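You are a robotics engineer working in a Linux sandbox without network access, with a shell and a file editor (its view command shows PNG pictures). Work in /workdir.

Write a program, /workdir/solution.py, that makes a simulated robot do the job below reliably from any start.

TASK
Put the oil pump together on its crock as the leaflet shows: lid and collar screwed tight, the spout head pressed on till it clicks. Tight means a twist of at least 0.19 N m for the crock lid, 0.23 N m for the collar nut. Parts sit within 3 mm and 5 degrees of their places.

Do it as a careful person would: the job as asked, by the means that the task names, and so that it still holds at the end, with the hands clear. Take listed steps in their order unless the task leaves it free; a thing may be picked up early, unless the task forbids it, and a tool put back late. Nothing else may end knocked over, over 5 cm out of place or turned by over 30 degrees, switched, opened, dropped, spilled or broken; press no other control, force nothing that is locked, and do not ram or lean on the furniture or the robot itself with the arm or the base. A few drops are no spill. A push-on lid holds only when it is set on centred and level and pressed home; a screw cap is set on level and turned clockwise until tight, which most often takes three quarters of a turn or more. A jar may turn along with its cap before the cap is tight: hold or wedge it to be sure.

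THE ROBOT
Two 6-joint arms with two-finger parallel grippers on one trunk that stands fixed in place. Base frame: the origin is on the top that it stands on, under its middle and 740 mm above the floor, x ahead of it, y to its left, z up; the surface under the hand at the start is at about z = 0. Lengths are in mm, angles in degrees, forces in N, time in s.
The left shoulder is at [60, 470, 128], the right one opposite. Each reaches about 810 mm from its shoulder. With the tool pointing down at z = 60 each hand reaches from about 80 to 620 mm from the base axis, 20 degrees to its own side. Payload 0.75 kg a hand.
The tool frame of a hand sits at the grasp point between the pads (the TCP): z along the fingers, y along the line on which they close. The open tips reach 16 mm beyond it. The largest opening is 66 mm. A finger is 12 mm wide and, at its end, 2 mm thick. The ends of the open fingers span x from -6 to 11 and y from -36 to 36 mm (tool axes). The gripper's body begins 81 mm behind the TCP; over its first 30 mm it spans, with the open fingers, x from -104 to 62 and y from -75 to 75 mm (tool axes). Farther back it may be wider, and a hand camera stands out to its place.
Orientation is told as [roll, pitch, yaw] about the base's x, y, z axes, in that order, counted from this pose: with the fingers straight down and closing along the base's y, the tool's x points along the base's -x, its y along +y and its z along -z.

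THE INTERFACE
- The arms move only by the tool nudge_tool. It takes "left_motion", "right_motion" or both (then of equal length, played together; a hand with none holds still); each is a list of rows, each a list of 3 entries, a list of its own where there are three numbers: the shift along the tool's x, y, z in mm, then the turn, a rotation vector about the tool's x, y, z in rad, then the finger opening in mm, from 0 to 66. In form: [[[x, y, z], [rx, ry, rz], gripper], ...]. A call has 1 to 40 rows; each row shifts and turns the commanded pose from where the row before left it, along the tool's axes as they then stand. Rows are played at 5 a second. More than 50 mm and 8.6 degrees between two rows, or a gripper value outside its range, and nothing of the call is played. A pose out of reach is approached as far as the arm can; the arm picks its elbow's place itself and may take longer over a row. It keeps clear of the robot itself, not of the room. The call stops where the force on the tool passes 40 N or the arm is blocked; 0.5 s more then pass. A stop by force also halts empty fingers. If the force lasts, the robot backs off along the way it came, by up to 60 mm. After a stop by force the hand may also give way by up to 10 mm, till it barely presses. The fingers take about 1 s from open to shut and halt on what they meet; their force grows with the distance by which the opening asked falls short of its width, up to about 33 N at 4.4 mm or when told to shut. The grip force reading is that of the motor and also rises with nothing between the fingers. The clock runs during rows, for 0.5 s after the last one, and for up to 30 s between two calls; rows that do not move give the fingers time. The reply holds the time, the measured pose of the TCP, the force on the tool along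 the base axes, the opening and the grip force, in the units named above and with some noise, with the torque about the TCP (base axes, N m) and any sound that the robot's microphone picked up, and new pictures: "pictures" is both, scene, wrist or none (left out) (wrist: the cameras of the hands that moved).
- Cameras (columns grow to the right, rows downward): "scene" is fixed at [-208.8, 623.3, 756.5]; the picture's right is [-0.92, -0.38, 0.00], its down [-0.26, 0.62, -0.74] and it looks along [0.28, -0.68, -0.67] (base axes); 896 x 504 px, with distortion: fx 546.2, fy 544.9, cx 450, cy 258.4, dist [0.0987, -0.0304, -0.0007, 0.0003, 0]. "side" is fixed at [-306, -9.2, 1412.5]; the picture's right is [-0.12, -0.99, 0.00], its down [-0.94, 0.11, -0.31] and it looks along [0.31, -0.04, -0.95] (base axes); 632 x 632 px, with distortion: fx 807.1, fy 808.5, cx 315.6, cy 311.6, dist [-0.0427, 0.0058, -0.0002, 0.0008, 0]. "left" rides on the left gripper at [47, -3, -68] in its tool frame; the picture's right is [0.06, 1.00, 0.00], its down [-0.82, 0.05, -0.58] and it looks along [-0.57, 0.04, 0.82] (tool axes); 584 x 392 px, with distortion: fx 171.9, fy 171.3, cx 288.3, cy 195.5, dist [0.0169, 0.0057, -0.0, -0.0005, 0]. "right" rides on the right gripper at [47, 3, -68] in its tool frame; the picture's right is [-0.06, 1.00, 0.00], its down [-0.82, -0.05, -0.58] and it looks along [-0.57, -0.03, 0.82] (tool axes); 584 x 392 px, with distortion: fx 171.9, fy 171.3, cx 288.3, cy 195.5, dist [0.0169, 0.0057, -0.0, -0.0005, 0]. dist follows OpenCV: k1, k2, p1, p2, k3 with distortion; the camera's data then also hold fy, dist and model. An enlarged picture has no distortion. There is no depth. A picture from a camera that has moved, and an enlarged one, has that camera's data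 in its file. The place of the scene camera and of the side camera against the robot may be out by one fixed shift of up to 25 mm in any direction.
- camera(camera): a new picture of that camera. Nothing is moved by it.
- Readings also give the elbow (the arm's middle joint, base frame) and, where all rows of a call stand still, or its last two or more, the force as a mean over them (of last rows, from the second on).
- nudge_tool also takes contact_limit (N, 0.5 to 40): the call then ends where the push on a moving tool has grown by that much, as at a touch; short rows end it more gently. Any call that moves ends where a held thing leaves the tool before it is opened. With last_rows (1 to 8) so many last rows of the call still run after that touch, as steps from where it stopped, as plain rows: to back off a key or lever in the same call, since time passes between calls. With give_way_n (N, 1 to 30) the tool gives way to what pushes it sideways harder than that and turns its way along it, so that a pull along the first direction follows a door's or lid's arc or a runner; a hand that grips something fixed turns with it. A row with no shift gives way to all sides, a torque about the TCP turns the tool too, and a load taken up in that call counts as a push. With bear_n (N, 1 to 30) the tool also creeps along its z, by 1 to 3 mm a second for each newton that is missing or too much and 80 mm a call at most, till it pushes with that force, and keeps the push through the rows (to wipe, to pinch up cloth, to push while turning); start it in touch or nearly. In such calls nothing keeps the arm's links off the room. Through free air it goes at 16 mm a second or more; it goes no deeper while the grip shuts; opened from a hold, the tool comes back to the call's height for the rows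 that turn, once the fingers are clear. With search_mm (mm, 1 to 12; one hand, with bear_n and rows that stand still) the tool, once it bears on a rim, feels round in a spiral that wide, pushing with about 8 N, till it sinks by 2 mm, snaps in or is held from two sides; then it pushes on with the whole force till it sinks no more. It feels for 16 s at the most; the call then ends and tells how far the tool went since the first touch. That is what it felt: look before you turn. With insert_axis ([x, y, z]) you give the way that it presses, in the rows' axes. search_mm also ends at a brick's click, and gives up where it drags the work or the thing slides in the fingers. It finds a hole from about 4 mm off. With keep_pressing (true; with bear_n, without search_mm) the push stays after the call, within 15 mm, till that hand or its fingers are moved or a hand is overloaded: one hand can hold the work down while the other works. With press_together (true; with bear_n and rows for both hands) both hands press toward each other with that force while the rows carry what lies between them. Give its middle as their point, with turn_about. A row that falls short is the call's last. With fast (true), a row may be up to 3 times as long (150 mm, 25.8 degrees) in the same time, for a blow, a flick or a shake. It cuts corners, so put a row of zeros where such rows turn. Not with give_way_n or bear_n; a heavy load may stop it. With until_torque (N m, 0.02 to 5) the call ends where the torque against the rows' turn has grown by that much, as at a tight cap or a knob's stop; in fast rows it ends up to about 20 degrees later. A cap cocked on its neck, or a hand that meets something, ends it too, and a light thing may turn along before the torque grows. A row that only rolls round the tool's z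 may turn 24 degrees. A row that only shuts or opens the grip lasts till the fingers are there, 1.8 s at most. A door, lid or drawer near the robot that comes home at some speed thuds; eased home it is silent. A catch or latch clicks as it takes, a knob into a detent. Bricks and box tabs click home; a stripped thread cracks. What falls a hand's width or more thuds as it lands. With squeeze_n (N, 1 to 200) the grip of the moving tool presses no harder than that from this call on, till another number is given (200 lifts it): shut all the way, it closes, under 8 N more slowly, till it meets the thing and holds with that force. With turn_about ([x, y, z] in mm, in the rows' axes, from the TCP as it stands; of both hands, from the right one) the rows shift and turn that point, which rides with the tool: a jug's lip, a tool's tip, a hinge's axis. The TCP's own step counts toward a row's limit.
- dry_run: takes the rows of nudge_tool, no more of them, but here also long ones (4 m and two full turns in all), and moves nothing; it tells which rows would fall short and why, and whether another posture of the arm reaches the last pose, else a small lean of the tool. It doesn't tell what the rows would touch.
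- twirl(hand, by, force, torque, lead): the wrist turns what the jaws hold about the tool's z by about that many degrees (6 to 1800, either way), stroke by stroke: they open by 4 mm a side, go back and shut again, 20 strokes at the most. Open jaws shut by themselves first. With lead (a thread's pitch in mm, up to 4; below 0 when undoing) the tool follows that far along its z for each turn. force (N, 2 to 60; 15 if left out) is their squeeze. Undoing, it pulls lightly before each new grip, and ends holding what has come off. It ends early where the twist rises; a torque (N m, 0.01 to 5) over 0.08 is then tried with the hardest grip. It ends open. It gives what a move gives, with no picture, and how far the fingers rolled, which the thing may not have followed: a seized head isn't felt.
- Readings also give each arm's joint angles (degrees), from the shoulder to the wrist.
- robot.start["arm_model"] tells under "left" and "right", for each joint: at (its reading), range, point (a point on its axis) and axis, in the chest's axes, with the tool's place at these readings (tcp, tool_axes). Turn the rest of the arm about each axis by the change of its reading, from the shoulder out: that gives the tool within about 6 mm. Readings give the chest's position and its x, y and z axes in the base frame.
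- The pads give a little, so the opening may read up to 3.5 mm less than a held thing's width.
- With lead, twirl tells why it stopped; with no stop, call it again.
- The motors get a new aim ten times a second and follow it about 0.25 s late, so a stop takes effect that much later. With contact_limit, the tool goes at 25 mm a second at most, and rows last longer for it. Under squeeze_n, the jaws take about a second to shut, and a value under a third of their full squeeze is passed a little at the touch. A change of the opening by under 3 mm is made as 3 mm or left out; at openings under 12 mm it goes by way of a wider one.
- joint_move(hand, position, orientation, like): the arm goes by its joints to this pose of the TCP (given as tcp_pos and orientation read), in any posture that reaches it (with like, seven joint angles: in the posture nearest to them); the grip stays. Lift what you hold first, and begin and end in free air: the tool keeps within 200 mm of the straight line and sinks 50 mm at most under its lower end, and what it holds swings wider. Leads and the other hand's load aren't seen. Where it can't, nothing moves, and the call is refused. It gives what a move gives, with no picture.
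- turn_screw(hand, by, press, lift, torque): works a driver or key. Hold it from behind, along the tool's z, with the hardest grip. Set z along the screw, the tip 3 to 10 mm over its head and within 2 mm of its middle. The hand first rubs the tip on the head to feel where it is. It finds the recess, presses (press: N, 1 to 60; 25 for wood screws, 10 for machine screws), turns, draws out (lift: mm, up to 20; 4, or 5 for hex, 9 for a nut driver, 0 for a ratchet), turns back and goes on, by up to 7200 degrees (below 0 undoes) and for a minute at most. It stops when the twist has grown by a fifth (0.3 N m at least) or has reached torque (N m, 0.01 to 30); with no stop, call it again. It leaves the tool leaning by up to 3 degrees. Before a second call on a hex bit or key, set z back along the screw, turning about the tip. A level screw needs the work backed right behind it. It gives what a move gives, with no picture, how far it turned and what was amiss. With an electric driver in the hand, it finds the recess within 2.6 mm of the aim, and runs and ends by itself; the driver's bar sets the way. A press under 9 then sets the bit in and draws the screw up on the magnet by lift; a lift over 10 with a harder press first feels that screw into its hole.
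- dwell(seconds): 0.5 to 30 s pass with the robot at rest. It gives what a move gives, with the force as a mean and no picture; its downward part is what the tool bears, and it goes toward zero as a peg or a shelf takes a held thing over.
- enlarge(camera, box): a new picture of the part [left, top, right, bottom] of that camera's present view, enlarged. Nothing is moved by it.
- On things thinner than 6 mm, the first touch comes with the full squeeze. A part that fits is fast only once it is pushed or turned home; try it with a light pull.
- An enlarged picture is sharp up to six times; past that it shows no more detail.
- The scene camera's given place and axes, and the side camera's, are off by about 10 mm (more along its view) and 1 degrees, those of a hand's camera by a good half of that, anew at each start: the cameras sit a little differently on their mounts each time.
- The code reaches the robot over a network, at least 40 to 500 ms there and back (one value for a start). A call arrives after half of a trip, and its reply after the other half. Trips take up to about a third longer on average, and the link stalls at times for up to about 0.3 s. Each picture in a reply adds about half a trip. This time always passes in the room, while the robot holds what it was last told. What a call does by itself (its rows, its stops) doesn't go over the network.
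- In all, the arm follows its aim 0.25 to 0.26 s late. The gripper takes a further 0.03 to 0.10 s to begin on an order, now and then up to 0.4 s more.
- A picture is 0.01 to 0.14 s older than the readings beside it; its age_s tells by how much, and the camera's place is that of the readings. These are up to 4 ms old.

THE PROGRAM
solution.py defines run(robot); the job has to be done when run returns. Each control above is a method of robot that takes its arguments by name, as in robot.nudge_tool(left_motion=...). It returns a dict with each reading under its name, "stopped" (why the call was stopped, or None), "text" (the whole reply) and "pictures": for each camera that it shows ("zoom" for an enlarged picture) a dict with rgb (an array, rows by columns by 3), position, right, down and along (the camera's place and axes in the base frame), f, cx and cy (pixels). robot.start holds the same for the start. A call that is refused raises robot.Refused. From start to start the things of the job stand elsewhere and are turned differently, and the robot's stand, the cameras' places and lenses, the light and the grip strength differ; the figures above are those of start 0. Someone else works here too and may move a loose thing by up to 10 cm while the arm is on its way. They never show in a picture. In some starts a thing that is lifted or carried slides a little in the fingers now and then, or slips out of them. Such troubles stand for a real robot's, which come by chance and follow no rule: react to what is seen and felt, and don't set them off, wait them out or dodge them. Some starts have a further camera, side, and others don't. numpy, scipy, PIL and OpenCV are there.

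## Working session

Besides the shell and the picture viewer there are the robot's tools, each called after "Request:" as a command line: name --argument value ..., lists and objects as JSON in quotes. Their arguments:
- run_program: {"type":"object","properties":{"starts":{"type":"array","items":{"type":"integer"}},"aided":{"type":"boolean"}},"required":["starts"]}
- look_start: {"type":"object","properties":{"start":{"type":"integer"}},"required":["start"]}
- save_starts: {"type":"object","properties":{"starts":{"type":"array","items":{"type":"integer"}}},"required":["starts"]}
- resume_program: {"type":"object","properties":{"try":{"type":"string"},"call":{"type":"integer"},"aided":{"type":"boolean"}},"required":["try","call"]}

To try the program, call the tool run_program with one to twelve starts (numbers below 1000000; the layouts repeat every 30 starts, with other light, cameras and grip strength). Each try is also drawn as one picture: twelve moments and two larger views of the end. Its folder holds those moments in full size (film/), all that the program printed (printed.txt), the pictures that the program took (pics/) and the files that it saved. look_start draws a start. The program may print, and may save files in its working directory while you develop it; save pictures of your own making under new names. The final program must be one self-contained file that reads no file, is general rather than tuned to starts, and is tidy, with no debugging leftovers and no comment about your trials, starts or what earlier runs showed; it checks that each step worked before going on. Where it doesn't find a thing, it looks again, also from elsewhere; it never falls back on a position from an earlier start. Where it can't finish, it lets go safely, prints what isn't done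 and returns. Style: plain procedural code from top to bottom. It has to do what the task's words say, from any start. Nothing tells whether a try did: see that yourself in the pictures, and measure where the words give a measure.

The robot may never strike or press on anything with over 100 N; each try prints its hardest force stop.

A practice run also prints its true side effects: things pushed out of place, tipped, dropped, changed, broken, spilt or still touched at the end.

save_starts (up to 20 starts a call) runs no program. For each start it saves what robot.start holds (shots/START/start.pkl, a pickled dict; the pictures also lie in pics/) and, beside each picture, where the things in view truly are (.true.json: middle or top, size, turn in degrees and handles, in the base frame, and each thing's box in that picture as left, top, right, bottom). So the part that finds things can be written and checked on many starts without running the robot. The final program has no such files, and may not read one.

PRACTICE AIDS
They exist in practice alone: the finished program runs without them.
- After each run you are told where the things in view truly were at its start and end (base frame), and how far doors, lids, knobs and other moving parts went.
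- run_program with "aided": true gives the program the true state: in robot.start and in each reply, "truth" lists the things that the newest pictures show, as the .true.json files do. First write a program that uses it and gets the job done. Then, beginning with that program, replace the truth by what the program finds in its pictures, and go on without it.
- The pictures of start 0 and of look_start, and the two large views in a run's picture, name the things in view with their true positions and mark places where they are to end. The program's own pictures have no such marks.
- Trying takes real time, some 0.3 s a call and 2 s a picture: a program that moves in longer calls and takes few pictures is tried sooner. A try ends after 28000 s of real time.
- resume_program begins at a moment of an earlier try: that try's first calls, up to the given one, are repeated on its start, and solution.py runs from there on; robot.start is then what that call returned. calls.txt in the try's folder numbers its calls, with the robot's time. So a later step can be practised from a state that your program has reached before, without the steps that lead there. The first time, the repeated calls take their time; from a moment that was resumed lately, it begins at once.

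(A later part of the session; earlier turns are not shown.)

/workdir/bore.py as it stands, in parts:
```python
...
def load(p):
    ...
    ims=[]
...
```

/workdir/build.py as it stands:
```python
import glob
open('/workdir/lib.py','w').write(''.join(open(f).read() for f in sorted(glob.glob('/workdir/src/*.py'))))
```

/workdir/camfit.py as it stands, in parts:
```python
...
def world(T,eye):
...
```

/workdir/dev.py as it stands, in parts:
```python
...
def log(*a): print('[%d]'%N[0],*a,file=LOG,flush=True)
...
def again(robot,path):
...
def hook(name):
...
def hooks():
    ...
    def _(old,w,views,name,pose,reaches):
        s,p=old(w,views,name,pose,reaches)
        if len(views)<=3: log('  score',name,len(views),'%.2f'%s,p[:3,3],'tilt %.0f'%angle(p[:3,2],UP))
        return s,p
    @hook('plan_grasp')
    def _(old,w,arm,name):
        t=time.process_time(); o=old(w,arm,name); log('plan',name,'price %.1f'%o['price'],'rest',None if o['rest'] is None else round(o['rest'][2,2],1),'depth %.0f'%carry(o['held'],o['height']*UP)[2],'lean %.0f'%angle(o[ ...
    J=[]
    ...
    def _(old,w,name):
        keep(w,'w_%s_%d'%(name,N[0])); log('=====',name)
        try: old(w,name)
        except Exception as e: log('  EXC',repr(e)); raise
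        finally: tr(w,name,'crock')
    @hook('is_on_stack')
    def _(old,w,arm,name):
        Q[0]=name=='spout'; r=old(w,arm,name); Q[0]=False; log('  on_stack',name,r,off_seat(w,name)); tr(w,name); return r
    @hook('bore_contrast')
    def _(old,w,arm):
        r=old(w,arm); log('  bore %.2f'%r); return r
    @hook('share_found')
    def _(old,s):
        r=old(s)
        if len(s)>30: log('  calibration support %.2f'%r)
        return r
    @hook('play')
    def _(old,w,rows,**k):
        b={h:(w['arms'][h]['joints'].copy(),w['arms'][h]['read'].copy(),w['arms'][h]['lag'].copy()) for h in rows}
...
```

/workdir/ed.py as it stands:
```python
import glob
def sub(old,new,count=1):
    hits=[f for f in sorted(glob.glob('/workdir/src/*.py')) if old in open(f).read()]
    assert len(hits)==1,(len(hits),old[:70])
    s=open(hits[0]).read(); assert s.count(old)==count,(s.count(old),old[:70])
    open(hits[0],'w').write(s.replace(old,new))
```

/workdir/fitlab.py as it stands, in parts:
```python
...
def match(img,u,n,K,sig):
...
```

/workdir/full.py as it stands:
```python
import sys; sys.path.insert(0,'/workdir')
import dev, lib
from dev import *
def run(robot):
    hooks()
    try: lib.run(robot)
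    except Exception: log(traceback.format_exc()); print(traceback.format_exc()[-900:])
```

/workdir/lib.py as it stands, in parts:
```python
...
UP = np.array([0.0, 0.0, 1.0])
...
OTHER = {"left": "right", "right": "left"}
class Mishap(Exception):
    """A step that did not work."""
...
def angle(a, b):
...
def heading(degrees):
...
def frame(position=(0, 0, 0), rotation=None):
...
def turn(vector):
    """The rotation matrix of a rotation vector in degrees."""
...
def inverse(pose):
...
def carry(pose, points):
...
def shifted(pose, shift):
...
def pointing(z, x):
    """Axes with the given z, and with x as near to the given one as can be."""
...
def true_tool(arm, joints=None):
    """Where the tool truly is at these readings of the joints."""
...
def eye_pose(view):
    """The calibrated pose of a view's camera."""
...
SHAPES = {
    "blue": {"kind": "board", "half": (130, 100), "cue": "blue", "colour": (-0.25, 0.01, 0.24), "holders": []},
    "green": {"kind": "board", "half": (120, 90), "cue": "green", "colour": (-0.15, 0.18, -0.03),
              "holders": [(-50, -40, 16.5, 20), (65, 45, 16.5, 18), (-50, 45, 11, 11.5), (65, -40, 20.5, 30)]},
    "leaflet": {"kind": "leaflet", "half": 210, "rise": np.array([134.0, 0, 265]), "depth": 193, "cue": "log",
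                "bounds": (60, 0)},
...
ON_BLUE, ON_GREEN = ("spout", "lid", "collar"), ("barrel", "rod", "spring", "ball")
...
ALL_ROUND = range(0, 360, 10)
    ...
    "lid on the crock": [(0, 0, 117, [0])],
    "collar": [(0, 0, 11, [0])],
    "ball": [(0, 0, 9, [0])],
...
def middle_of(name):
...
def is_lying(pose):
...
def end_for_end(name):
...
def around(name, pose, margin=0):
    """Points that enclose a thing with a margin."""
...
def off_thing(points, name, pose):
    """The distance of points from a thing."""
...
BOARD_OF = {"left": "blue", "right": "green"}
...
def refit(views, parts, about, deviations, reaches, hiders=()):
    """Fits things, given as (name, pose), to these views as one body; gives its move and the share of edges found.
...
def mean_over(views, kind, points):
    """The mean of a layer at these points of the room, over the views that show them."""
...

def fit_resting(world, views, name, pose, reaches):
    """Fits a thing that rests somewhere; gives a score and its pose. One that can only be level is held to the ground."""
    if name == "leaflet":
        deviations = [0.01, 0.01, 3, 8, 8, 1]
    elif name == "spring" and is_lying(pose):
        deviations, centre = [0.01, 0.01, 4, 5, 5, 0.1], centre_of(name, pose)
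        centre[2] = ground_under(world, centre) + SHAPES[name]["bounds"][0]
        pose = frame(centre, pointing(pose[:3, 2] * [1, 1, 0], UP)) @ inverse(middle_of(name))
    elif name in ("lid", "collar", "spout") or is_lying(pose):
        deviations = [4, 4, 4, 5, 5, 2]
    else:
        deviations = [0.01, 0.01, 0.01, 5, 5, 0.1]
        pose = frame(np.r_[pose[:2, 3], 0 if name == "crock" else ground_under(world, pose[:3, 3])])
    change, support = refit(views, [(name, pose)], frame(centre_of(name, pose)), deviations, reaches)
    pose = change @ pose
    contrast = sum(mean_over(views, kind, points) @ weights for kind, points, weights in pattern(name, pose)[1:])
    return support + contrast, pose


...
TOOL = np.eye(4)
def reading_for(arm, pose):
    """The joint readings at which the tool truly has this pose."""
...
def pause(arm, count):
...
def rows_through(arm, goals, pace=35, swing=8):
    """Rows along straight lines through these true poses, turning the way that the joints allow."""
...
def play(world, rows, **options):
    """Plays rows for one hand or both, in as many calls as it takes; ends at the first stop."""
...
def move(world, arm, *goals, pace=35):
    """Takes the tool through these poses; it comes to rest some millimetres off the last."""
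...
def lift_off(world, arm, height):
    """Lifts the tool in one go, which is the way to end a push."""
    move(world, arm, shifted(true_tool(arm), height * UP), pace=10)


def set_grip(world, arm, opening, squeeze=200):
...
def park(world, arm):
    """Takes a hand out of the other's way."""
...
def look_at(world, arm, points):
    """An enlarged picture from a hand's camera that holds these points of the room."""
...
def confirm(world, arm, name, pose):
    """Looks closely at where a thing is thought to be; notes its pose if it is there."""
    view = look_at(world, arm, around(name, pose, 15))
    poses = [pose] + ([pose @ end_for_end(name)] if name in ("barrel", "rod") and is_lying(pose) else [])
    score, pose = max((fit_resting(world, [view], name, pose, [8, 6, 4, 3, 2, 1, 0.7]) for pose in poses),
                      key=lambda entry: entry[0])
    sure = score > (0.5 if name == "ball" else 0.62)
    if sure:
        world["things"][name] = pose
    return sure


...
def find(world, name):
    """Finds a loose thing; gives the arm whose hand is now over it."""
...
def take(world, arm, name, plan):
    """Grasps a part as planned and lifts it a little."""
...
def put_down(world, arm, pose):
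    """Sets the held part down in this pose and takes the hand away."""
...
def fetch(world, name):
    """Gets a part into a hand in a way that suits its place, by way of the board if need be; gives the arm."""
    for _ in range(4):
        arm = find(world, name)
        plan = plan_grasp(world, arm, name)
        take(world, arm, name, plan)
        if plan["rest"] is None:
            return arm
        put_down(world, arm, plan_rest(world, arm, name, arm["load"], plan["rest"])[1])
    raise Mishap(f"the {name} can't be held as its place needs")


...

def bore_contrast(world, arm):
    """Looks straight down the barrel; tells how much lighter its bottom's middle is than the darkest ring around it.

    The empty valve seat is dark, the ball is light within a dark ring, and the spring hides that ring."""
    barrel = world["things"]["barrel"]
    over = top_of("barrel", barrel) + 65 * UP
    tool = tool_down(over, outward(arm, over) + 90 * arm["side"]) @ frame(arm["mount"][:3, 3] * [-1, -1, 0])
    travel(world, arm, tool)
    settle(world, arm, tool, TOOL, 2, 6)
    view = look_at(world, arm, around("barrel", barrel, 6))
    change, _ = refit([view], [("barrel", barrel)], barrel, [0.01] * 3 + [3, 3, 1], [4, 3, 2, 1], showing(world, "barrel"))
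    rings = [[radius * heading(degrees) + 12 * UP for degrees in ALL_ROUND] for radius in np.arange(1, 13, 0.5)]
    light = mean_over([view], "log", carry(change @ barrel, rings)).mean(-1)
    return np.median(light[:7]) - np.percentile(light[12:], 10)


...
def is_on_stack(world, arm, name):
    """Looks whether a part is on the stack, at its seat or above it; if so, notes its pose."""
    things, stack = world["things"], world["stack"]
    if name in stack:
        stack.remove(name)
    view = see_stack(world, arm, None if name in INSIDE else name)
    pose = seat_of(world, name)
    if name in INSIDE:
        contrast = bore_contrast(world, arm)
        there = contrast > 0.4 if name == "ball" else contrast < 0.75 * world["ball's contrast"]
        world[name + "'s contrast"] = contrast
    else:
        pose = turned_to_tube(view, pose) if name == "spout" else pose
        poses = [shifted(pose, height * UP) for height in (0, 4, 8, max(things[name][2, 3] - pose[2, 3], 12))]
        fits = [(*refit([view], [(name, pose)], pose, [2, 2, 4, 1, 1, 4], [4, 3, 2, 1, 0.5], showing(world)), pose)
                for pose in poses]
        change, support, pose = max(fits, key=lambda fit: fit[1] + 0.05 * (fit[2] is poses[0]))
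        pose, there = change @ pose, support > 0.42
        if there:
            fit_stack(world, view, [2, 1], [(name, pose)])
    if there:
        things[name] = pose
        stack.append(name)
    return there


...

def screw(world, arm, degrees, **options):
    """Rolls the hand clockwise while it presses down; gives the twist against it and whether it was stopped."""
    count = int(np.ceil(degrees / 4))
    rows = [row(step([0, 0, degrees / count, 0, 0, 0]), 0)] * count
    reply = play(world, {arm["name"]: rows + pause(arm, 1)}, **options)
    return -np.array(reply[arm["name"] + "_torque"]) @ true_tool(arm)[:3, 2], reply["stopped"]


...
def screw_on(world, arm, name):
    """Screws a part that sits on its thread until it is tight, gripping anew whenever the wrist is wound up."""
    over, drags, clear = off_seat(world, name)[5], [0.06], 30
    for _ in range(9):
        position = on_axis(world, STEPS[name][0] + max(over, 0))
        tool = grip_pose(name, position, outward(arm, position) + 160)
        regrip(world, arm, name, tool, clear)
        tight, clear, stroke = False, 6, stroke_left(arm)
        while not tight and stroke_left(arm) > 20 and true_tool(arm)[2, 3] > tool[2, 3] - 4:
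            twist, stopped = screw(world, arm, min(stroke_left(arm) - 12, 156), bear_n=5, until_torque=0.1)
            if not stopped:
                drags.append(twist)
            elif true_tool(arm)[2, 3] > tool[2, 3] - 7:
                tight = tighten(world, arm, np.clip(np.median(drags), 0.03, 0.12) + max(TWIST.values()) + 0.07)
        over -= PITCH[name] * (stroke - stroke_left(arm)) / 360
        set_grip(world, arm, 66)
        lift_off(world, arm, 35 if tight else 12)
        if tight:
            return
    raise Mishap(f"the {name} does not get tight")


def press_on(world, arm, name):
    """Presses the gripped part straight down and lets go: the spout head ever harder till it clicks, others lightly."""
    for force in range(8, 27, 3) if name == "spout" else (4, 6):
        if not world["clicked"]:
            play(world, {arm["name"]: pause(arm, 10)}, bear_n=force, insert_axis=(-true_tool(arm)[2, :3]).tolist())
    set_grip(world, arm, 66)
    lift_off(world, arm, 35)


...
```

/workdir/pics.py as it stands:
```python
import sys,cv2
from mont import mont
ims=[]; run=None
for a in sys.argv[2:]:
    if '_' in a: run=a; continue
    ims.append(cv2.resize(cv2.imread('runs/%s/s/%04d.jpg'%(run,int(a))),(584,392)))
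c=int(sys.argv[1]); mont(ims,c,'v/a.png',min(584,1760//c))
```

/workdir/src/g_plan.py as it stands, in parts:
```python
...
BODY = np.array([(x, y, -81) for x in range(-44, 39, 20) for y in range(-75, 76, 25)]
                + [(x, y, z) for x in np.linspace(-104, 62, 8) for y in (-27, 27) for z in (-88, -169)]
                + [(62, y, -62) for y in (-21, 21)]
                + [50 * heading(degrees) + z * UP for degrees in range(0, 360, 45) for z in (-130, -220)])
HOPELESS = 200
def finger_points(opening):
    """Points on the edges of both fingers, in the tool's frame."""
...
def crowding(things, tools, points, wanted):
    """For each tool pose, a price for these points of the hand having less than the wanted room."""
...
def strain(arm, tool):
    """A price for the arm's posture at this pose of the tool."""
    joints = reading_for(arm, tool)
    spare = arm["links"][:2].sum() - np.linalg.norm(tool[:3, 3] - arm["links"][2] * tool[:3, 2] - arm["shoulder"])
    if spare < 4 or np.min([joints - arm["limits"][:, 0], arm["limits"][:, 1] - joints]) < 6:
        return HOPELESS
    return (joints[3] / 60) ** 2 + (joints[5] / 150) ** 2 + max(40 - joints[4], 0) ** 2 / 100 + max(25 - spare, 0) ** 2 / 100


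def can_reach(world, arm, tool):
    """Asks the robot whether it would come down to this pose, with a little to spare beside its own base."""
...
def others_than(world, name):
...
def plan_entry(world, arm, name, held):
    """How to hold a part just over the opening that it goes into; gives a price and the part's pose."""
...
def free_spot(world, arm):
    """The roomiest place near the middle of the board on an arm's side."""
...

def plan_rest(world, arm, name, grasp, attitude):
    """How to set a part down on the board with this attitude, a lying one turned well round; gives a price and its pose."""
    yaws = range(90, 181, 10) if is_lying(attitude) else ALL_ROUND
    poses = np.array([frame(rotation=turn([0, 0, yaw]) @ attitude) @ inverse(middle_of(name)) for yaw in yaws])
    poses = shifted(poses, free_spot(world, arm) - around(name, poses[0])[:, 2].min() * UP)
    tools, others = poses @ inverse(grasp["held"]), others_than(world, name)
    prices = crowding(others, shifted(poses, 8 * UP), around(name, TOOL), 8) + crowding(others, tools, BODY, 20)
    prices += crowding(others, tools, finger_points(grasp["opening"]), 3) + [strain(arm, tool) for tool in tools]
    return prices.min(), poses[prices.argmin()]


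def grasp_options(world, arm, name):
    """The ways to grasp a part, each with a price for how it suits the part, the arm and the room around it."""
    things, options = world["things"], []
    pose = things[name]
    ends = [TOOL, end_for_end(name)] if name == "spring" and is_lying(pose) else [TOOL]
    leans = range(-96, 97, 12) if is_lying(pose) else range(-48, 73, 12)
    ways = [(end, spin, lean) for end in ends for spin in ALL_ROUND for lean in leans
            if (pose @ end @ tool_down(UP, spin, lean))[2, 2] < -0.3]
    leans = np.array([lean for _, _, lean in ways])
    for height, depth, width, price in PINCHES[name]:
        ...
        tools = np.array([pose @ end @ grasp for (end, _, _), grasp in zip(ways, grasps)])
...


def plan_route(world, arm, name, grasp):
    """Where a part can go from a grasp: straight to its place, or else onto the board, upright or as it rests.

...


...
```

View /workdir/v/a.png

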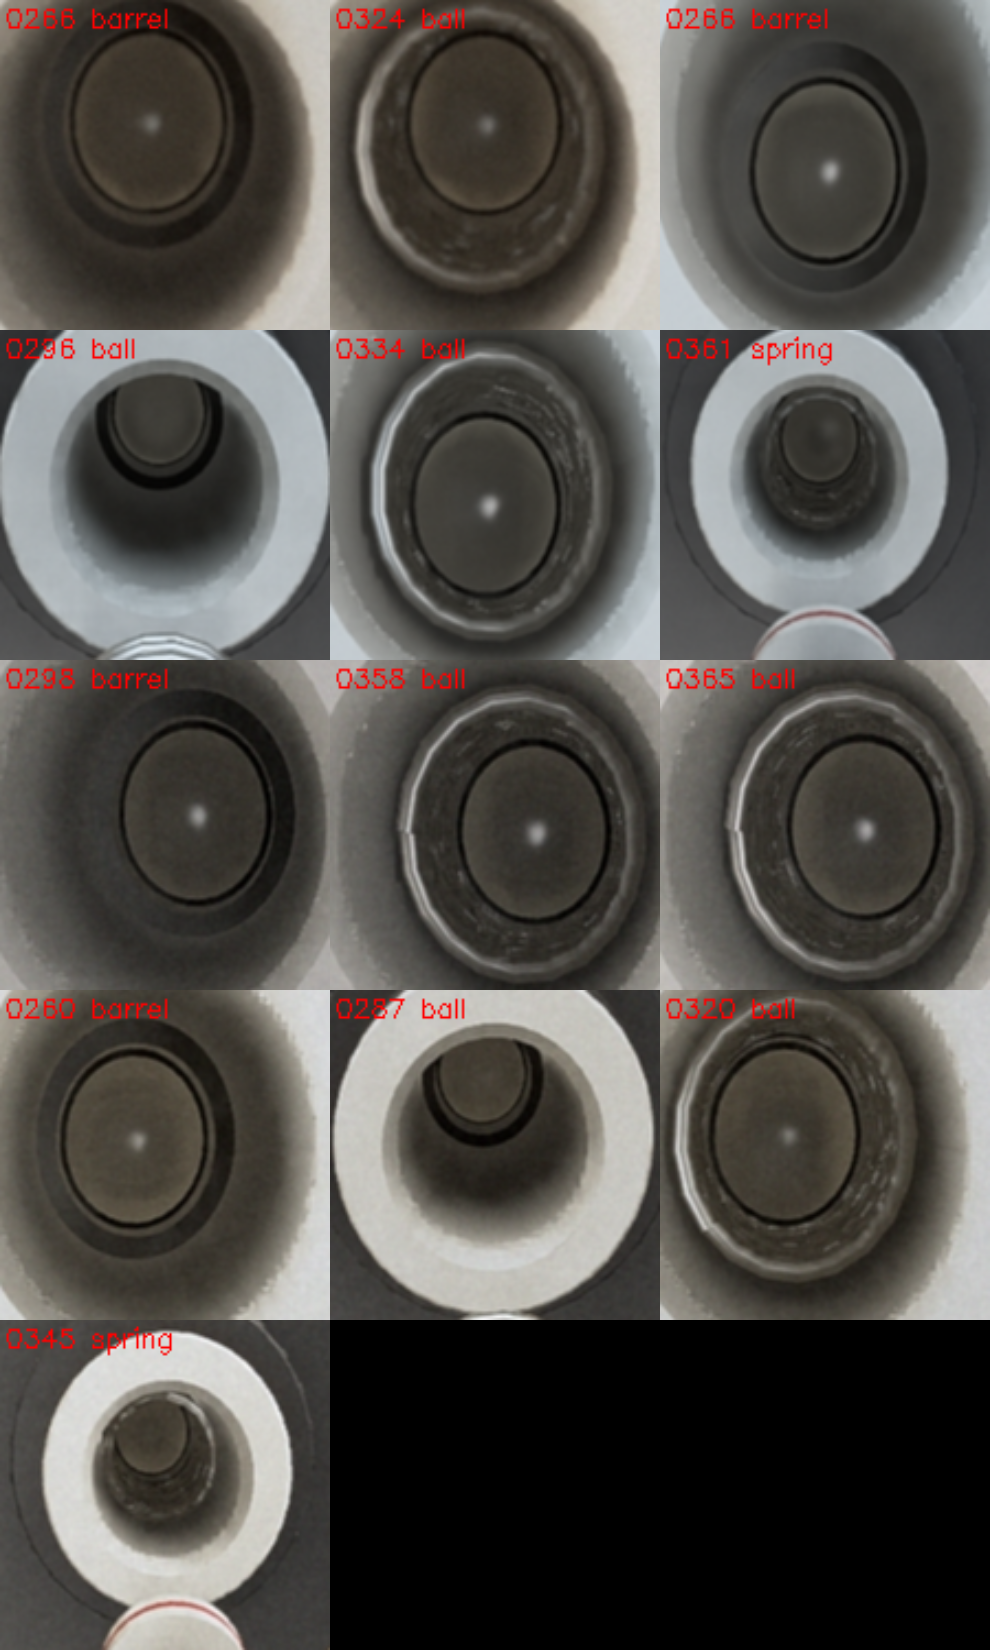

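```bash
cd /workdir && cat > b4.py <<'E'
from bore import *
for p in sorted(glob.glob('runs/02[3-9]*/views/*.pkl')):
    try: v,rgb,things,stack=load(p)
    except Exception: continue
    if 'barrel' in stack and 'rod' not in stack and 'barrel' in things:
        B=things['barrel']; eye=eye_pose(v)
        if np.linalg.norm((eye[:3,3]-B[:3,3])[:2])>12: continue
        ch,s=refit([v],[('barrel',B)],B,[0.01]*3+[3,3,1],[4,3,2,1])
        def rings(h,rs): return mean_over([v],'log',carry(ch@B,[[r*heading(d)+h*UP for d in ALL_ROUND] for r in rs])).mean(-1)
        L=rings(12,np.arange(1,13,.5)); W=rings(74,np.arange(7,14,.25))
        ridge=(W[5:-5]-np.maximum(W[:-10],W[10:])).max(0)
        print(p[5:-4],stack[-1],'ball %.2f'%(np.median(L[:7])-np.percentile(L[12:],10)),'ridge mean %.3f med %.3f q75 %.3f'%(ridge.mean(),np.median(ridge),np.percentile(ridge,75)))
E
python b4.py
```

```text
023_start0/views/0247 barrel ball -0.01 ridge mean 0.203 med 0.097 q75 0.176
023_start0/views/0293 ball ball 1.15 ridge mean 0.128 med 0.143 q75 0.164
023_start0/views/0312 ball ball 1.17 ridge mean 0.125 med 0.137 q75 0.160
023_start0/views/0368 spring ball 0.44 ridge mean 0.354 med 0.331 q75 0.479
026_start3/views/0401 barrel ball 0.61 ridge mean 0.081 med 0.087 q75 0.121
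026_start3/views/0476 ball ball 0.33 ridge mean 0.533 med 0.427 q75 0.717
028_start15/views/0260 barrel ball 0.81 ridge mean 0.102 med 0.100 q75 0.137
028_start15/views/0320 ball ball 0.38 ridge mean 0.616 med 0.628 q75 0.792
028_start3/views/0266 barrel ball 0.61 ridge mean 0.068 med 0.072 q75 0.108
028_start3/views/0324 ball ball 0.28 ridge mean 0.540 med 0.482 q75 0.681
028_start5/views/0266 barrel ball 0.71 ridge mean 0.073 med 0.076 q75 0.094
028_start5/views/0334 ball ball 0.37 ridge mean 0.738 med 0.724 q75 0.995
028_start6/views/0298 barrel ball 0.76 ridge mean 0.075 med 0.068 q75 0.108
029_start6/views/0358 ball ball 0.59 ridge mean 0.725 med 0.692 q75 0.992
029_start6/views/0365 ball ball 0.48 ridge mean 0.725 med 0.722 q75 0.931
```

```bash
cd /workdir && cp -r src src_bak2 && python - <<'E'
from ed import sub
# bore
sub('''def bore_contrast(world, arm):
    """Looks straight down the barrel; tells how much lighter its bottom's middle is than the darkest ring around it.

    The empty valve seat is dark, the ball is light within a dark ring, and the spring hides that ring."""
''','''def sign_in_barrel(world, arm, name):
    """Looks straight down the barrel; tells how clearly a part shows there, with 1 as the mark.

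    The ball is light within a dark rim, where the empty seat is dark; the spring's top turn glints."""
''')
sub('''    rings = [[radius * heading(degrees) + 12 * UP for degrees in ALL_ROUND] for radius in np.arange(1, 13, 0.5)]
    light = mean_over([view], "log", carry(change @ barrel, rings)).mean(-1)
    return np.median(light[:7]) - np.percentile(light[12:], 10)
''','''    height, radii = (12, np.arange(1, 13, 0.5)) if name == "ball" else (74, np.arange(7, 14, 0.25))
    rings = [[radius * heading(degrees) + height * UP for degrees in ALL_ROUND] for radius in radii]
    light = mean_over([view], "log", carry(change @ barrel, rings)).mean(-1)
    if name == "ball":
        return (np.median(light[:7]) - np.percentile(light[12:], 10)) / 0.4
    return np.percentile((light[5:-5] - np.maximum(light[:-10], light[10:])).max(0), 75) / 0.3
''')
sub('''        contrast = bore_contrast(world, arm)
        there = contrast > 0.4 if name == "ball" else contrast < 0.75 * world["ball's contrast"]
        world[name + "'s contrast"] = contrast
''','''        there = sign_in_barrel(world, arm, name) > 1
''')
# easing off
sub('''    """Lifts the tool in one go, which is the way to end a push."""
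    move(world, arm, shifted(true_tool(arm), height * UP), pace=10)
''','''    """Lifts the tool in long strides, which also take up what is left of a push."""
    goal = shifted(true_tool(arm), height * UP)
    for _ in range(3):
        if true_tool(arm)[2, 3] < goal[2, 3] - height / 2:
            play(world, {arm["name"]: rows_through(arm, [goal], 10) + pause(arm, 1)})
''')
sub('''def screw(world, arm, degrees, **options):''','''def bear_down(world, arm, force, count):
    play(world, {arm["name"]: pause(arm, count)}, bear_n=force, insert_axis=(-true_tool(arm)[2, :3]).tolist())


def ease_off(world, arm, height):
    """Ends a push: takes the force off, opens the fingers and lifts the hand."""
    bear_down(world, arm, 1, 8)
    set_grip(world, arm, 66)
    lift_off(world, arm, height)


def screw(world, arm, degrees, **options):''')
sub('''        set_grip(world, arm, 66)
        lift_off(world, arm, 35 if tight else 12)
''','''        ease_off(world, arm, 35 if tight else 10)
''')
sub('''            play(world, {arm["name"]: pause(arm, 10)}, bear_n=force, insert_axis=(-true_tool(arm)[2, :3]).tolist())
    set_grip(world, arm, 66)
    lift_off(world, arm, 35)
''','''            bear_down(world, arm, force, 10)
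    ease_off(world, arm, 35)
''')
# flips
sub('''    poses = [pose] + ([pose @ end_for_end(name)] if name in ("barrel", "rod") and is_lying(pose) else [])
    score, pose = max((fit_resting(world, [view], name, pose, [8, 6, 4, 3, 2, 1, 0.7]) for pose in poses),
                      key=lambda entry: entry[0])
''','''    two_ways = name in ON_BLUE or (name in ("barrel", "rod") and is_lying(pose))
    fits = [fit_resting(world, [view], name, pose @ end, [8, 6, 4, 3, 2, 1, 0.7])
            for end in ([TOOL, end_for_end(name)] if two_ways else [TOOL])]
    score, pose = max(fits, key=lambda fit: fit[0] + 0.03 * fit[1][2, 2] - abs(sunk(world, name, fit[1])) / 100)
''')
sub('''def fit_resting(world, views, name, pose, reaches):''','''def sunk(world, name, pose):
    """How far a thing reaches into the table or a board; below zero if it floats."""
    points = carry(pose, [radius * heading(degrees) + height * UP
                          for radius, height in SHAPES[name]["profile"] for degrees in range(0, 360, 20)])
    return -np.min([points[:, 2]] + [off_thing(points, board, world["things"][board]) for board in BOARD_OF.values()])


def fit_resting(world, views, name, pose, reaches):''')
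sub('''    "collar": [(0, 0, 11, [0])],''','''    "collar": [(0, 0, 11, [0]), (0, 90, 25, range(0, 180, 10))],''')
sub('''    return (joints[3] / 60) ** 2 + (joints[5] / 150) ** 2 + max(40 - joints[4], 0) ** 2 / 100 + max(25 - spare, 0) ** 2 / 100
''','''    excess = np.maximum([(joints[2] - 145) / 5, (40 - joints[4]) / 10, (25 - spare) / 10], 0)
    return (joints[3] / 60) ** 2 + (joints[5] / 150) ** 2 + excess @ excess
''')
s=open('/workdir/src/g_plan.py').read()
a=s.index('def plan_rest('); b=s.index('def grasp_options(')
sub(s[a:b],'''def rest_options(world, arm, name, grasp, route):
    """The poses in which a held part may be set down on the board, "upright" or "lying", and a price for each."""
    held, others = grasp["held"], others_than(world, name)
    attitude = np.eye(3) if route == "upright" else pointing(held[:3, 2] * held[2, 2] - UP, held[:3, 2]).T @ held[:3, :3]
    poses = np.array([frame(rotation=turn([0, 0, yaw]) @ attitude) @ inverse(middle_of(name)) for yaw in ALL_ROUND])
    height = -around(name, poses[0])[:, 2].min()
    poses = shifted(poses, free_spot(world, arm) + height * UP)
    tools = poses @ inverse(held)
    prices = crowding(others, shifted(poses, 8 * UP), around(name, TOOL), 8) + crowding(others, tools, BODY, 20)
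    prices += crowding(others, tools, finger_points(grasp["opening"]), 3) + [strain(arm, tool) for tool in tools]
    return poses, prices + (route == "lying") * max(height - SHAPES[name]["bounds"][0], 0)


''')
sub('''    leans = range(-96, 97, 12) if is_lying(pose) else range(-48, 73, 12)''','''    leans = range(-156, 157, 12) if is_lying(pose) else range(-48, 73, 12)''')
s=open('/workdir/src/g_plan.py').read()
a=s.index('def plan_route(')
sub(s[a:],'''def plan_route(world, arm, name, grasp, detours):
    """Where a part can go from a grasp, and at what price: "straight" to its place, or first onto the board."""
    prices = {"straight": plan_entry(world, arm, name, grasp["held"])[0]}
    for route, extra in (("upright", 15), ("lying", 30 + 20 * detours)):
        if min(prices.values()) > extra and (route == "upright" or is_lying(world["things"][name])):
            prices[route] = extra + rest_options(world, arm, name, grasp, route)[1].min()
    return min((price, route) for route, price in prices.items())


def plan_grasp(world, arm, name, detours):
    """The best grasp that the arm can reach, if there is one."""
    options = grasp_options(world, arm, name)
    for first in range(0, min(len(options), 400), 80):
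        batch = options[first:first + 80]
        for option in batch:
            price, option["route"] = plan_route(world, arm, name, option, detours)
            option["price"] += price
        for option in sorted(batch, key=lambda option: option["price"])[:50]:
            if option["price"] < HOPELESS and can_reach(world, arm, option["tool"]):
                world["tried"].append(option["tool"])
                return option
    return None


def plan_rest(world, arm, name, route):
    """The pose in which to set the held part down, so that it is easily taken up again."""
    choices = []
    for pose, price in list(zip(*rest_options(world, arm, name, arm["load"], route)))[::3 if route == "lying" else 1]:
        if route == "lying" and price < HOPELESS:
            then = dict(world, things=world["things"] | {name: pose})
            price += min([option["price"] + plan_route(then, arm, name, option, 9)[0]
                          for option in grasp_options(then, arm, name)[:20]] + [100])
        choices.append((price, pose))
    price, pose = min(choices, key=lambda choice: choice[0])
    if price > HOPELESS:
        raise Mishap(f"there is no room to set the {name} down")
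    return pose
''')
sub('''    for _ in range(4):
        arm = find(world, name)
        plan = plan_grasp(world, arm, name)
        take(world, arm, name, plan)
        if plan["rest"] is None:
            return arm
        put_down(world, arm, plan_rest(world, arm, name, arm["load"], plan["rest"])[1])
''','''    for detours in range(4):
        arm = find(world, name)
        plan = plan_grasp(world, arm, name, detours)
        if plan is None:
            park(world, arm)
            arm = world["arms"][OTHER[arm["name"]]]
            plan = plan_grasp(world, arm, name, detours)
        if plan is None:
            raise Mishap(f"there is no room to grasp the {name}")
        take(world, arm, name, plan)
        if plan["route"] == "straight":
            return arm
        put_down(world, arm, plan_rest(world, arm, name, plan["route"]))
''')
s=open('dev.py').read()
s=s.replace('''    def _(old,w,arm,name):
        t=time.process_time(); o=old(w,arm,name); log('plan',name,'price %.1f'%o['price'],'rest',None if o['rest'] is None else round(o['rest'][2,2],1),''','''    def _(old,w,arm,name,d):
        t=time.process_time(); o=old(w,arm,name,d)
        if o is None: log('plan',name,arm['name'],'NONE'); return o
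        log('plan',name,arm['name'],'price %.1f'%o['price'],o['route'],''')
s=s.replace('''@hook('bore_contrast')
    def _(old,w,arm):
        r=old(w,arm); log('  bore %.2f'%r); return r''','''@hook('sign_in_barrel')
    def _(old,w,arm,name):
        r=old(w,arm,name); log('  bore %s %.2f'%(name,r)); return r
    @hook('lift_off')
    def _(old,w,arm,h):
        z=true_tool(arm)[2,3]; old(w,arm,h); log('  lift_off',h,'from %.1f by %.1f'%(z,true_tool(arm)[2,3]-z))''')
s=s.replace('''p[:3,3],'tilt %.0f'%angle(p[:3,2],UP))''','''p[:3,3],'tilt %.0f'%angle(p[:3,2],UP),'sunk %.1f'%(sunk(w,name,p) if name!='leaflet' else 0))''')
open('dev.py','w').write(s)
E
python build.py && cat > t11.py <<'E'
# offline: confirm() with flips on all saved close views
from bore import *
import re
for run in sys.argv[1:]:
    for l in open(f'runs/{run}/trace.txt'):
        m=re.match(r'\[(\d+)\]   score (lid|collar|spout) 1 ',l)
        if not m: continue
        v,rgb,things,stack=load(f'runs/{run}/views/{int(m[1]):04d}.pkl'); n=m[2]
        if n not in things:
            if run!='031_start5' : continue
            things[n]=frame([125.7,267.2,8],turn([0,0,129]))
        w={'things':things,'stack':stack}
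        F=[fit_resting(w,[v],n,things[n]@e,[8,6,4,3,2,1,.7]) for e in (TOOL,end_for_end(n))]
        print(run,m[1],n,' | '.join('%.2f tilt %3.0f sunk %5.1f'%(s,angle(p[:3,2],UP),sunk(w,n,p)) for s,p in F))
E
python t11.py 028_start3 028_start5 028_start15 028_start6 031_start5
```

```text
028_start3 39 lid 0.91 tilt   0 sunk  -1.4 | 1.06 tilt 161 sunk  31.5
028_start3 42 lid 0.72 tilt   3 sunk   1.8 | 0.74 tilt 166 sunk  17.1
028_start3 387 collar 1.12 tilt   5 sunk   1.5 | 1.09 tilt 172 sunk   2.1
028_start3 390 collar 1.03 tilt   4 sunk   0.5 | 0.94 tilt 173 sunk   1.7
028_start3 509 spout 1.27 tilt  13 sunk  -1.6 | 1.02 tilt 171 sunk  -6.1
028_start3 512 spout 1.22 tilt  13 sunk  -1.8 | 0.68 tilt 170 sunk   0.6
028_start5 39 lid 0.99 tilt   1 sunk  -0.6 | 1.01 tilt 167 sunk  30.7
028_start5 42 lid 0.80 tilt   3 sunk   1.9 | 0.66 tilt 166 sunk  19.6
028_start5 398 collar 1.09 tilt  13 sunk  -1.4 | 1.10 tilt 167 sunk  -1.4
028_start5 401 collar 1.06 tilt  12 sunk  -1.4 | 0.97 tilt 154 sunk   4.4
028_start5 509 spout 1.23 tilt   2 sunk   0.4 | 1.11 tilt 175 sunk -14.0
028_start5 512 spout 1.25 tilt   0 sunk  -1.3 | 0.94 tilt 171 sunk  -4.4
028_start5 528 spout 0.14 tilt  16 sunk  10.8 | 0.13 tilt 178 sunk  11.5
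028_start5 539 spout 1.23 tilt   0 sunk  -1.2 | 0.85 tilt 175 sunk  -5.2
028_start5 560 spout 0.60 tilt   7 sunk -250.9 | 0.65 tilt 172 sunk -252.1
028_start5 614 spout 1.16 tilt  78 sunk  -2.2 | 0.54 tilt 102 sunk   7.4
028_start5 618 spout 1.16 tilt  78 sunk  -2.4 | 0.55 tilt 102 sunk   5.8
028_start5 622 spout 1.16 tilt  78 sunk  -2.4 | 0.52 tilt 102 sunk   6.5
028_start15 39 lid 0.94 tilt   1 sunk  -0.8 | 1.05 tilt 166 sunk  31.3
028_start15 42 lid 0.90 tilt   0 sunk  -1.3 | 0.95 tilt 151 sunk  32.9
028_start15 381 collar 1.05 tilt  15 sunk  -3.3 | 1.06 tilt 166 sunk  -3.2
028_start15 384 collar 0.97 tilt  10 sunk  -1.1 | 0.95 tilt 164 sunk   6.0
028_start15 504 spout 1.05 tilt  78 sunk  -0.6 | 0.55 tilt 102 sunk  14.7
028_start15 507 spout 1.20 tilt  78 sunk  -2.1 | 0.64 tilt 104 sunk   6.4
028_start6 39 lid 1.03 tilt   8 sunk   0.0 | 0.83 tilt 159 sunk  29.7
028_start6 42 lid 1.05 tilt   9 sunk  -0.4 | 1.03 tilt 172 sunk  22.2
031_start5 614 spout 1.17 tilt  78 sunk  -2.0 | 0.52 tilt 103 sunk   4.4
031_start5 617 spout 1.11 tilt  79 sunk  -2.2 | 0.61 tilt 109 sunk   2.2
031_start5 656 spout 1.16 tilt  79 sunk  -1.2 | 0.63 tilt 102 sunk   3.1
031_start5 659 spout 1.24 tilt  79 sunk  -1.0 | 0.90 tilt 109 sunk   5.8
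031_start5 696 spout 1.04 tilt   3 sunk  15.3 | 1.20 tilt 180 sunk  -1.0
031_start5 699 spout 0.87 tilt   4 sunk   5.1 | 1.21 tilt 179 sunk  -1.6
031_start5 757 spout 0.00 tilt   0 sunk  -0.0 | 0.00 tilt 180 sunk  -0.0
031_start5 761 spout 1.11 tilt  78 sunk  -1.8 | 0.55 tilt 101 sunk   3.5
031_start5 765 spout 1.12 tilt  78 sunk  -1.7 | 0.63 tilt 102 sunk   2.4
031_start5 769 spout 1.12 tilt  78 sunk  -1.7 | 0.62 tilt 102 sunk   2.4
```

```bash
cd /workdir && python - <<'E'
from ed import sub
sub('''    two_ways = name in ON_BLUE or (name in ("barrel", "rod") and is_lying(pose))''','''    two_ways = name in ("collar", "spout") or (name in ("barrel", "rod") and is_lying(pose))''')
sub('''fit[0] + 0.03 * fit[1][2, 2] - abs(sunk(world, name, fit[1])) / 100)''','''fit[0] + 0.1 * (fit is fits[0]) - abs(sunk(world, name, fit[1])) / 100)''')
E
python build.py; python pics.py 3 028_start3 39 42 387 028_start5 42 398 031_start5 699
```

```text
(no output)
```

View /workdir/v/a.png

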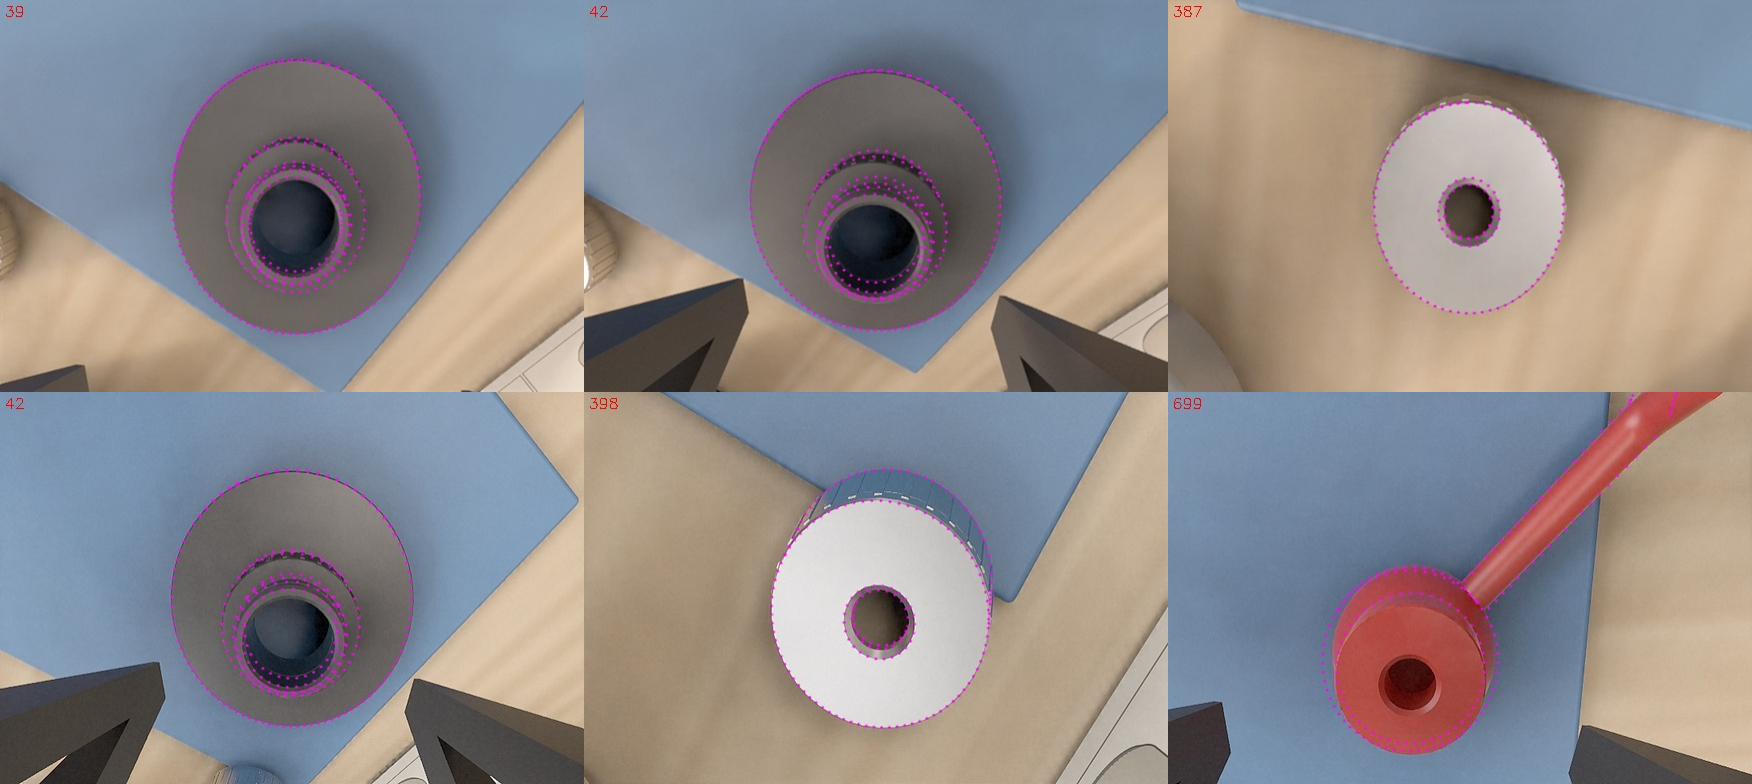

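```bash
cd /workdir && python - <<'E'
from ed import sub
sub('''(6.6, 18.7), (21, 18)], (0, 6))''','''(6.6, 18.7), (21, 18)], (6,))''')
E
python build.py; cat > t11.py <<'E'
from bore import *
import re
for run in sys.argv[1:]:
    for l in open(f'runs/{run}/trace.txt'):
        m=re.match(r'\[(\d+)\]   score (lid|collar) 1 ',l)
        if not m: continue
        v,rgb,things,stack=load(f'runs/{run}/views/{int(m[1]):04d}.pkl'); n=m[2]
        w={'things':things,'stack':stack}; P=things[n]
        F=[fit_resting(w,[v],n,P,r) for r in ([8,6,4,3,2,1,.7],[4,3,2,1,.7],[2,2,1,1,.7])]
        c,s=refit([v],[(n,P)],P,[.01]*3+[5,5,1],[8,6,4,2]); F.append(fit_resting(w,[v],n,c@P,[2,1,.7]))
        if n=='collar': F.append(fit_resting(w,[v],n,P@end_for_end(n),[8,6,4,3,2,1,.7]))
        print(run,m[1],n,' | '.join('%.2f t%2.0f s%4.1f'%(s,angle(p[:3,2],UP),sunk(w,n,p)) for s,p in F))
E
python t11.py 028_start3 028_start5 028_start15 028_start6 026_start3 026_start5 026_start6 026_start15
```

```text
028_start3 39 lid 0.91 t 0 s-1.4 | 0.91 t 0 s-1.4 | 0.91 t 0 s-1.4 | 0.91 t 0 s-1.4
028_start3 42 lid 0.72 t 3 s 1.8 | 0.92 t 0 s-2.3 | 0.92 t 0 s-2.3 | 0.92 t 0 s-2.3
028_start3 387 collar 1.12 t 5 s 1.5 | 1.05 t 1 s-1.6 | 1.05 t 1 s-1.6 | 1.08 t 4 s 0.6 | 0.80 t170 s-0.6
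028_start3 390 collar 1.03 t 4 s 0.5 | 1.03 t 4 s 0.5 | 1.09 t 1 s-2.0 | 1.09 t 1 s-2.1 | 0.75 t176 s-6.8
028_start5 39 lid 0.99 t 1 s-0.6 | 0.99 t 1 s-0.6 | 0.99 t 1 s-0.5 | 0.99 t 1 s-0.6
028_start5 42 lid 0.80 t 3 s 1.9 | 0.95 t 0 s-1.9 | 0.94 t 0 s-1.4 | 0.95 t 0 s-1.4
028_start5 398 collar 1.09 t13 s-1.4 | 1.09 t13 s-1.4 | 1.09 t13 s-1.4 | 1.09 t13 s-1.4 | 0.78 t176 s-8.3
028_start5 401 collar 1.06 t12 s-1.4 | 1.07 t12 s-1.4 | 1.07 t12 s-1.4 | 1.06 t12 s-1.4 | 0.82 t147 s 3.9
028_start15 39 lid 0.94 t 1 s-0.8 | 0.94 t 1 s-0.8 | 0.94 t 1 s-0.8 | 0.94 t 1 s-0.8
028_start15 42 lid 0.90 t 0 s-1.3 | 0.90 t 0 s-1.3 | 0.90 t 0 s-1.3 | 0.90 t 0 s-1.3
028_start15 381 collar 1.05 t15 s-3.3 | 1.05 t15 s-3.3 | 1.05 t15 s-3.3 | 1.04 t15 s-3.3 | 0.74 t169 s-7.0
028_start15 384 collar 0.97 t10 s-1.1 | 1.02 t14 s-3.7 | 1.03 t14 s-3.6 | 1.03 t14 s-3.6 | 0.73 t167 s 3.6
028_start6 39 lid 1.03 t 8 s 0.0 | 1.03 t 8 s 0.0 | 1.03 t 8 s 0.0 | 1.03 t 8 s-0.0
028_start6 42 lid 1.05 t 9 s-0.4 | 1.03 t 9 s-0.6 | 1.02 t 9 s-0.6 | 1.02 t 9 s-0.6
026_start3 39 lid 0.90 t 0 s-1.4 | 0.90 t 0 s-1.4 | 0.90 t 0 s-1.4 | 0.90 t 0 s-1.4
026_start3 42 lid 0.74 t 3 s 2.3 | 0.93 t 0 s-1.8 | 0.93 t 0 s-1.8 | 0.93 t 0 s-1.8
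026_start5 39 lid 0.99 t 1 s-0.6 | 0.99 t 1 s-0.6 | 0.99 t 1 s-0.6 | 0.99 t 1 s-0.6
026_start5 42 lid 0.80 t 3 s 1.9 | 0.93 t 0 s-1.6 | 0.93 t 0 s-1.3 | 0.93 t 0 s-1.3
026_start6 39 lid 1.04 t 9 s 0.1 | 1.04 t 9 s 0.1 | 1.03 t 8 s-0.0 | 1.04 t 9 s 0.0
026_start6 42 lid 1.03 t 9 s-0.3 | 1.03 t 9 s-0.3 | 1.03 t 9 s-0.3 | 1.03 t 9 s-0.3
026_start15 39 lid 0.95 t 1 s-1.1 | 0.95 t 1 s-1.1 | 0.95 t 1 s-1.1 | 0.95 t 1 s-1.1
026_start15 42 lid 0.91 t 0 s-1.4 | 0.91 t 0 s-1.3 | 0.91 t 0 s-1.3 | 0.91 t 0 s-1.4
```

```bash
cd /workdir && python - <<'E'
from ed import sub
s=open('/workdir/src/f_look.py').read()
a=s.index('    two_ways = '); b=s.index('    sure = score')
sub(s[a:b],'''    slid = refit([view], [(name, pose)], frame(pose[:3, 3]), [0.01] * 3 + [5, 5, 1], [8, 6, 4, 2])[0] @ pose
    fits = [fit_resting(world, [view], name, slid, [2, 1, 0.7]), fit_resting(world, [view], name, pose, reaches)]
    if name in ("collar", "spout") or (name in ("barrel", "rod") and is_lying(pose)):
        score, turned = fit_resting(world, [view], name, pose @ end_for_end(name), reaches)
        fits.append((score - 0.1, turned))
    score, pose = max(fits, key=lambda fit: fit[0] - abs(sunk(world, name, fit[1])) / 100)
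''')
sub('''    view = look_at(world, arm, around(name, pose, 15))
''','''    view, reaches = look_at(world, arm, around(name, pose, 15)), [8, 6, 4, 3, 2, 1, 0.7]
''')
E
python build.py && cp full.py solution.py && python -m pyflakes lib.py 2>/dev/null; python - <<'E'
import pickle,time
from dev import *
# inverted spout: plan offline
w,T,scene,n=pickle.load(open('runs/031_start5/w_spout_688.pkl','rb'))
w['things']['spout']=frame([125.7,267.2,8],turn([0,0,129]))@end_for_end('spout'); arm=w['arms']['left']
lib.can_reach=lambda *a:True
for k in range(3):
    t=time.time(); o=lib.plan_grasp(w,arm,'spout',k); print('%.1fs'%(time.time()-t),o['price'],o['route'],o['height'],angle(o['held'][:3,2],-UP),angle(o['tool'][:3,2],-UP),reading_for(arm,o['tool']))
    if o['route']=='straight': break
    arm['load']=dict(o,name='spout'); del w['things']['spout']; t=time.time(); p=lib.plan_rest(w,arm,'spout',o['route']); print('%.1fs'%(time.time()-t),p[:3,3],p[:3,0],p[:3,2]); w['things']['spout']=p; arm['load']=None
E
```

```text
2.5s 82.03821563357253 lying 24.5 131.99999999989677 48.00000000010324 [114.4   3.7 148.4 -52.4  64.6 149.7]
6.9s [104.1 206.7  29.7] [-0.4  0.7  0.6] [-0.9 -0.5 -0. ]
1.7s 17.070126509086453 straight 24.5 36.00000000015773 54.00000000005604 [108.8  24.6 114.3 -34.8  89.1 152.8]
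```

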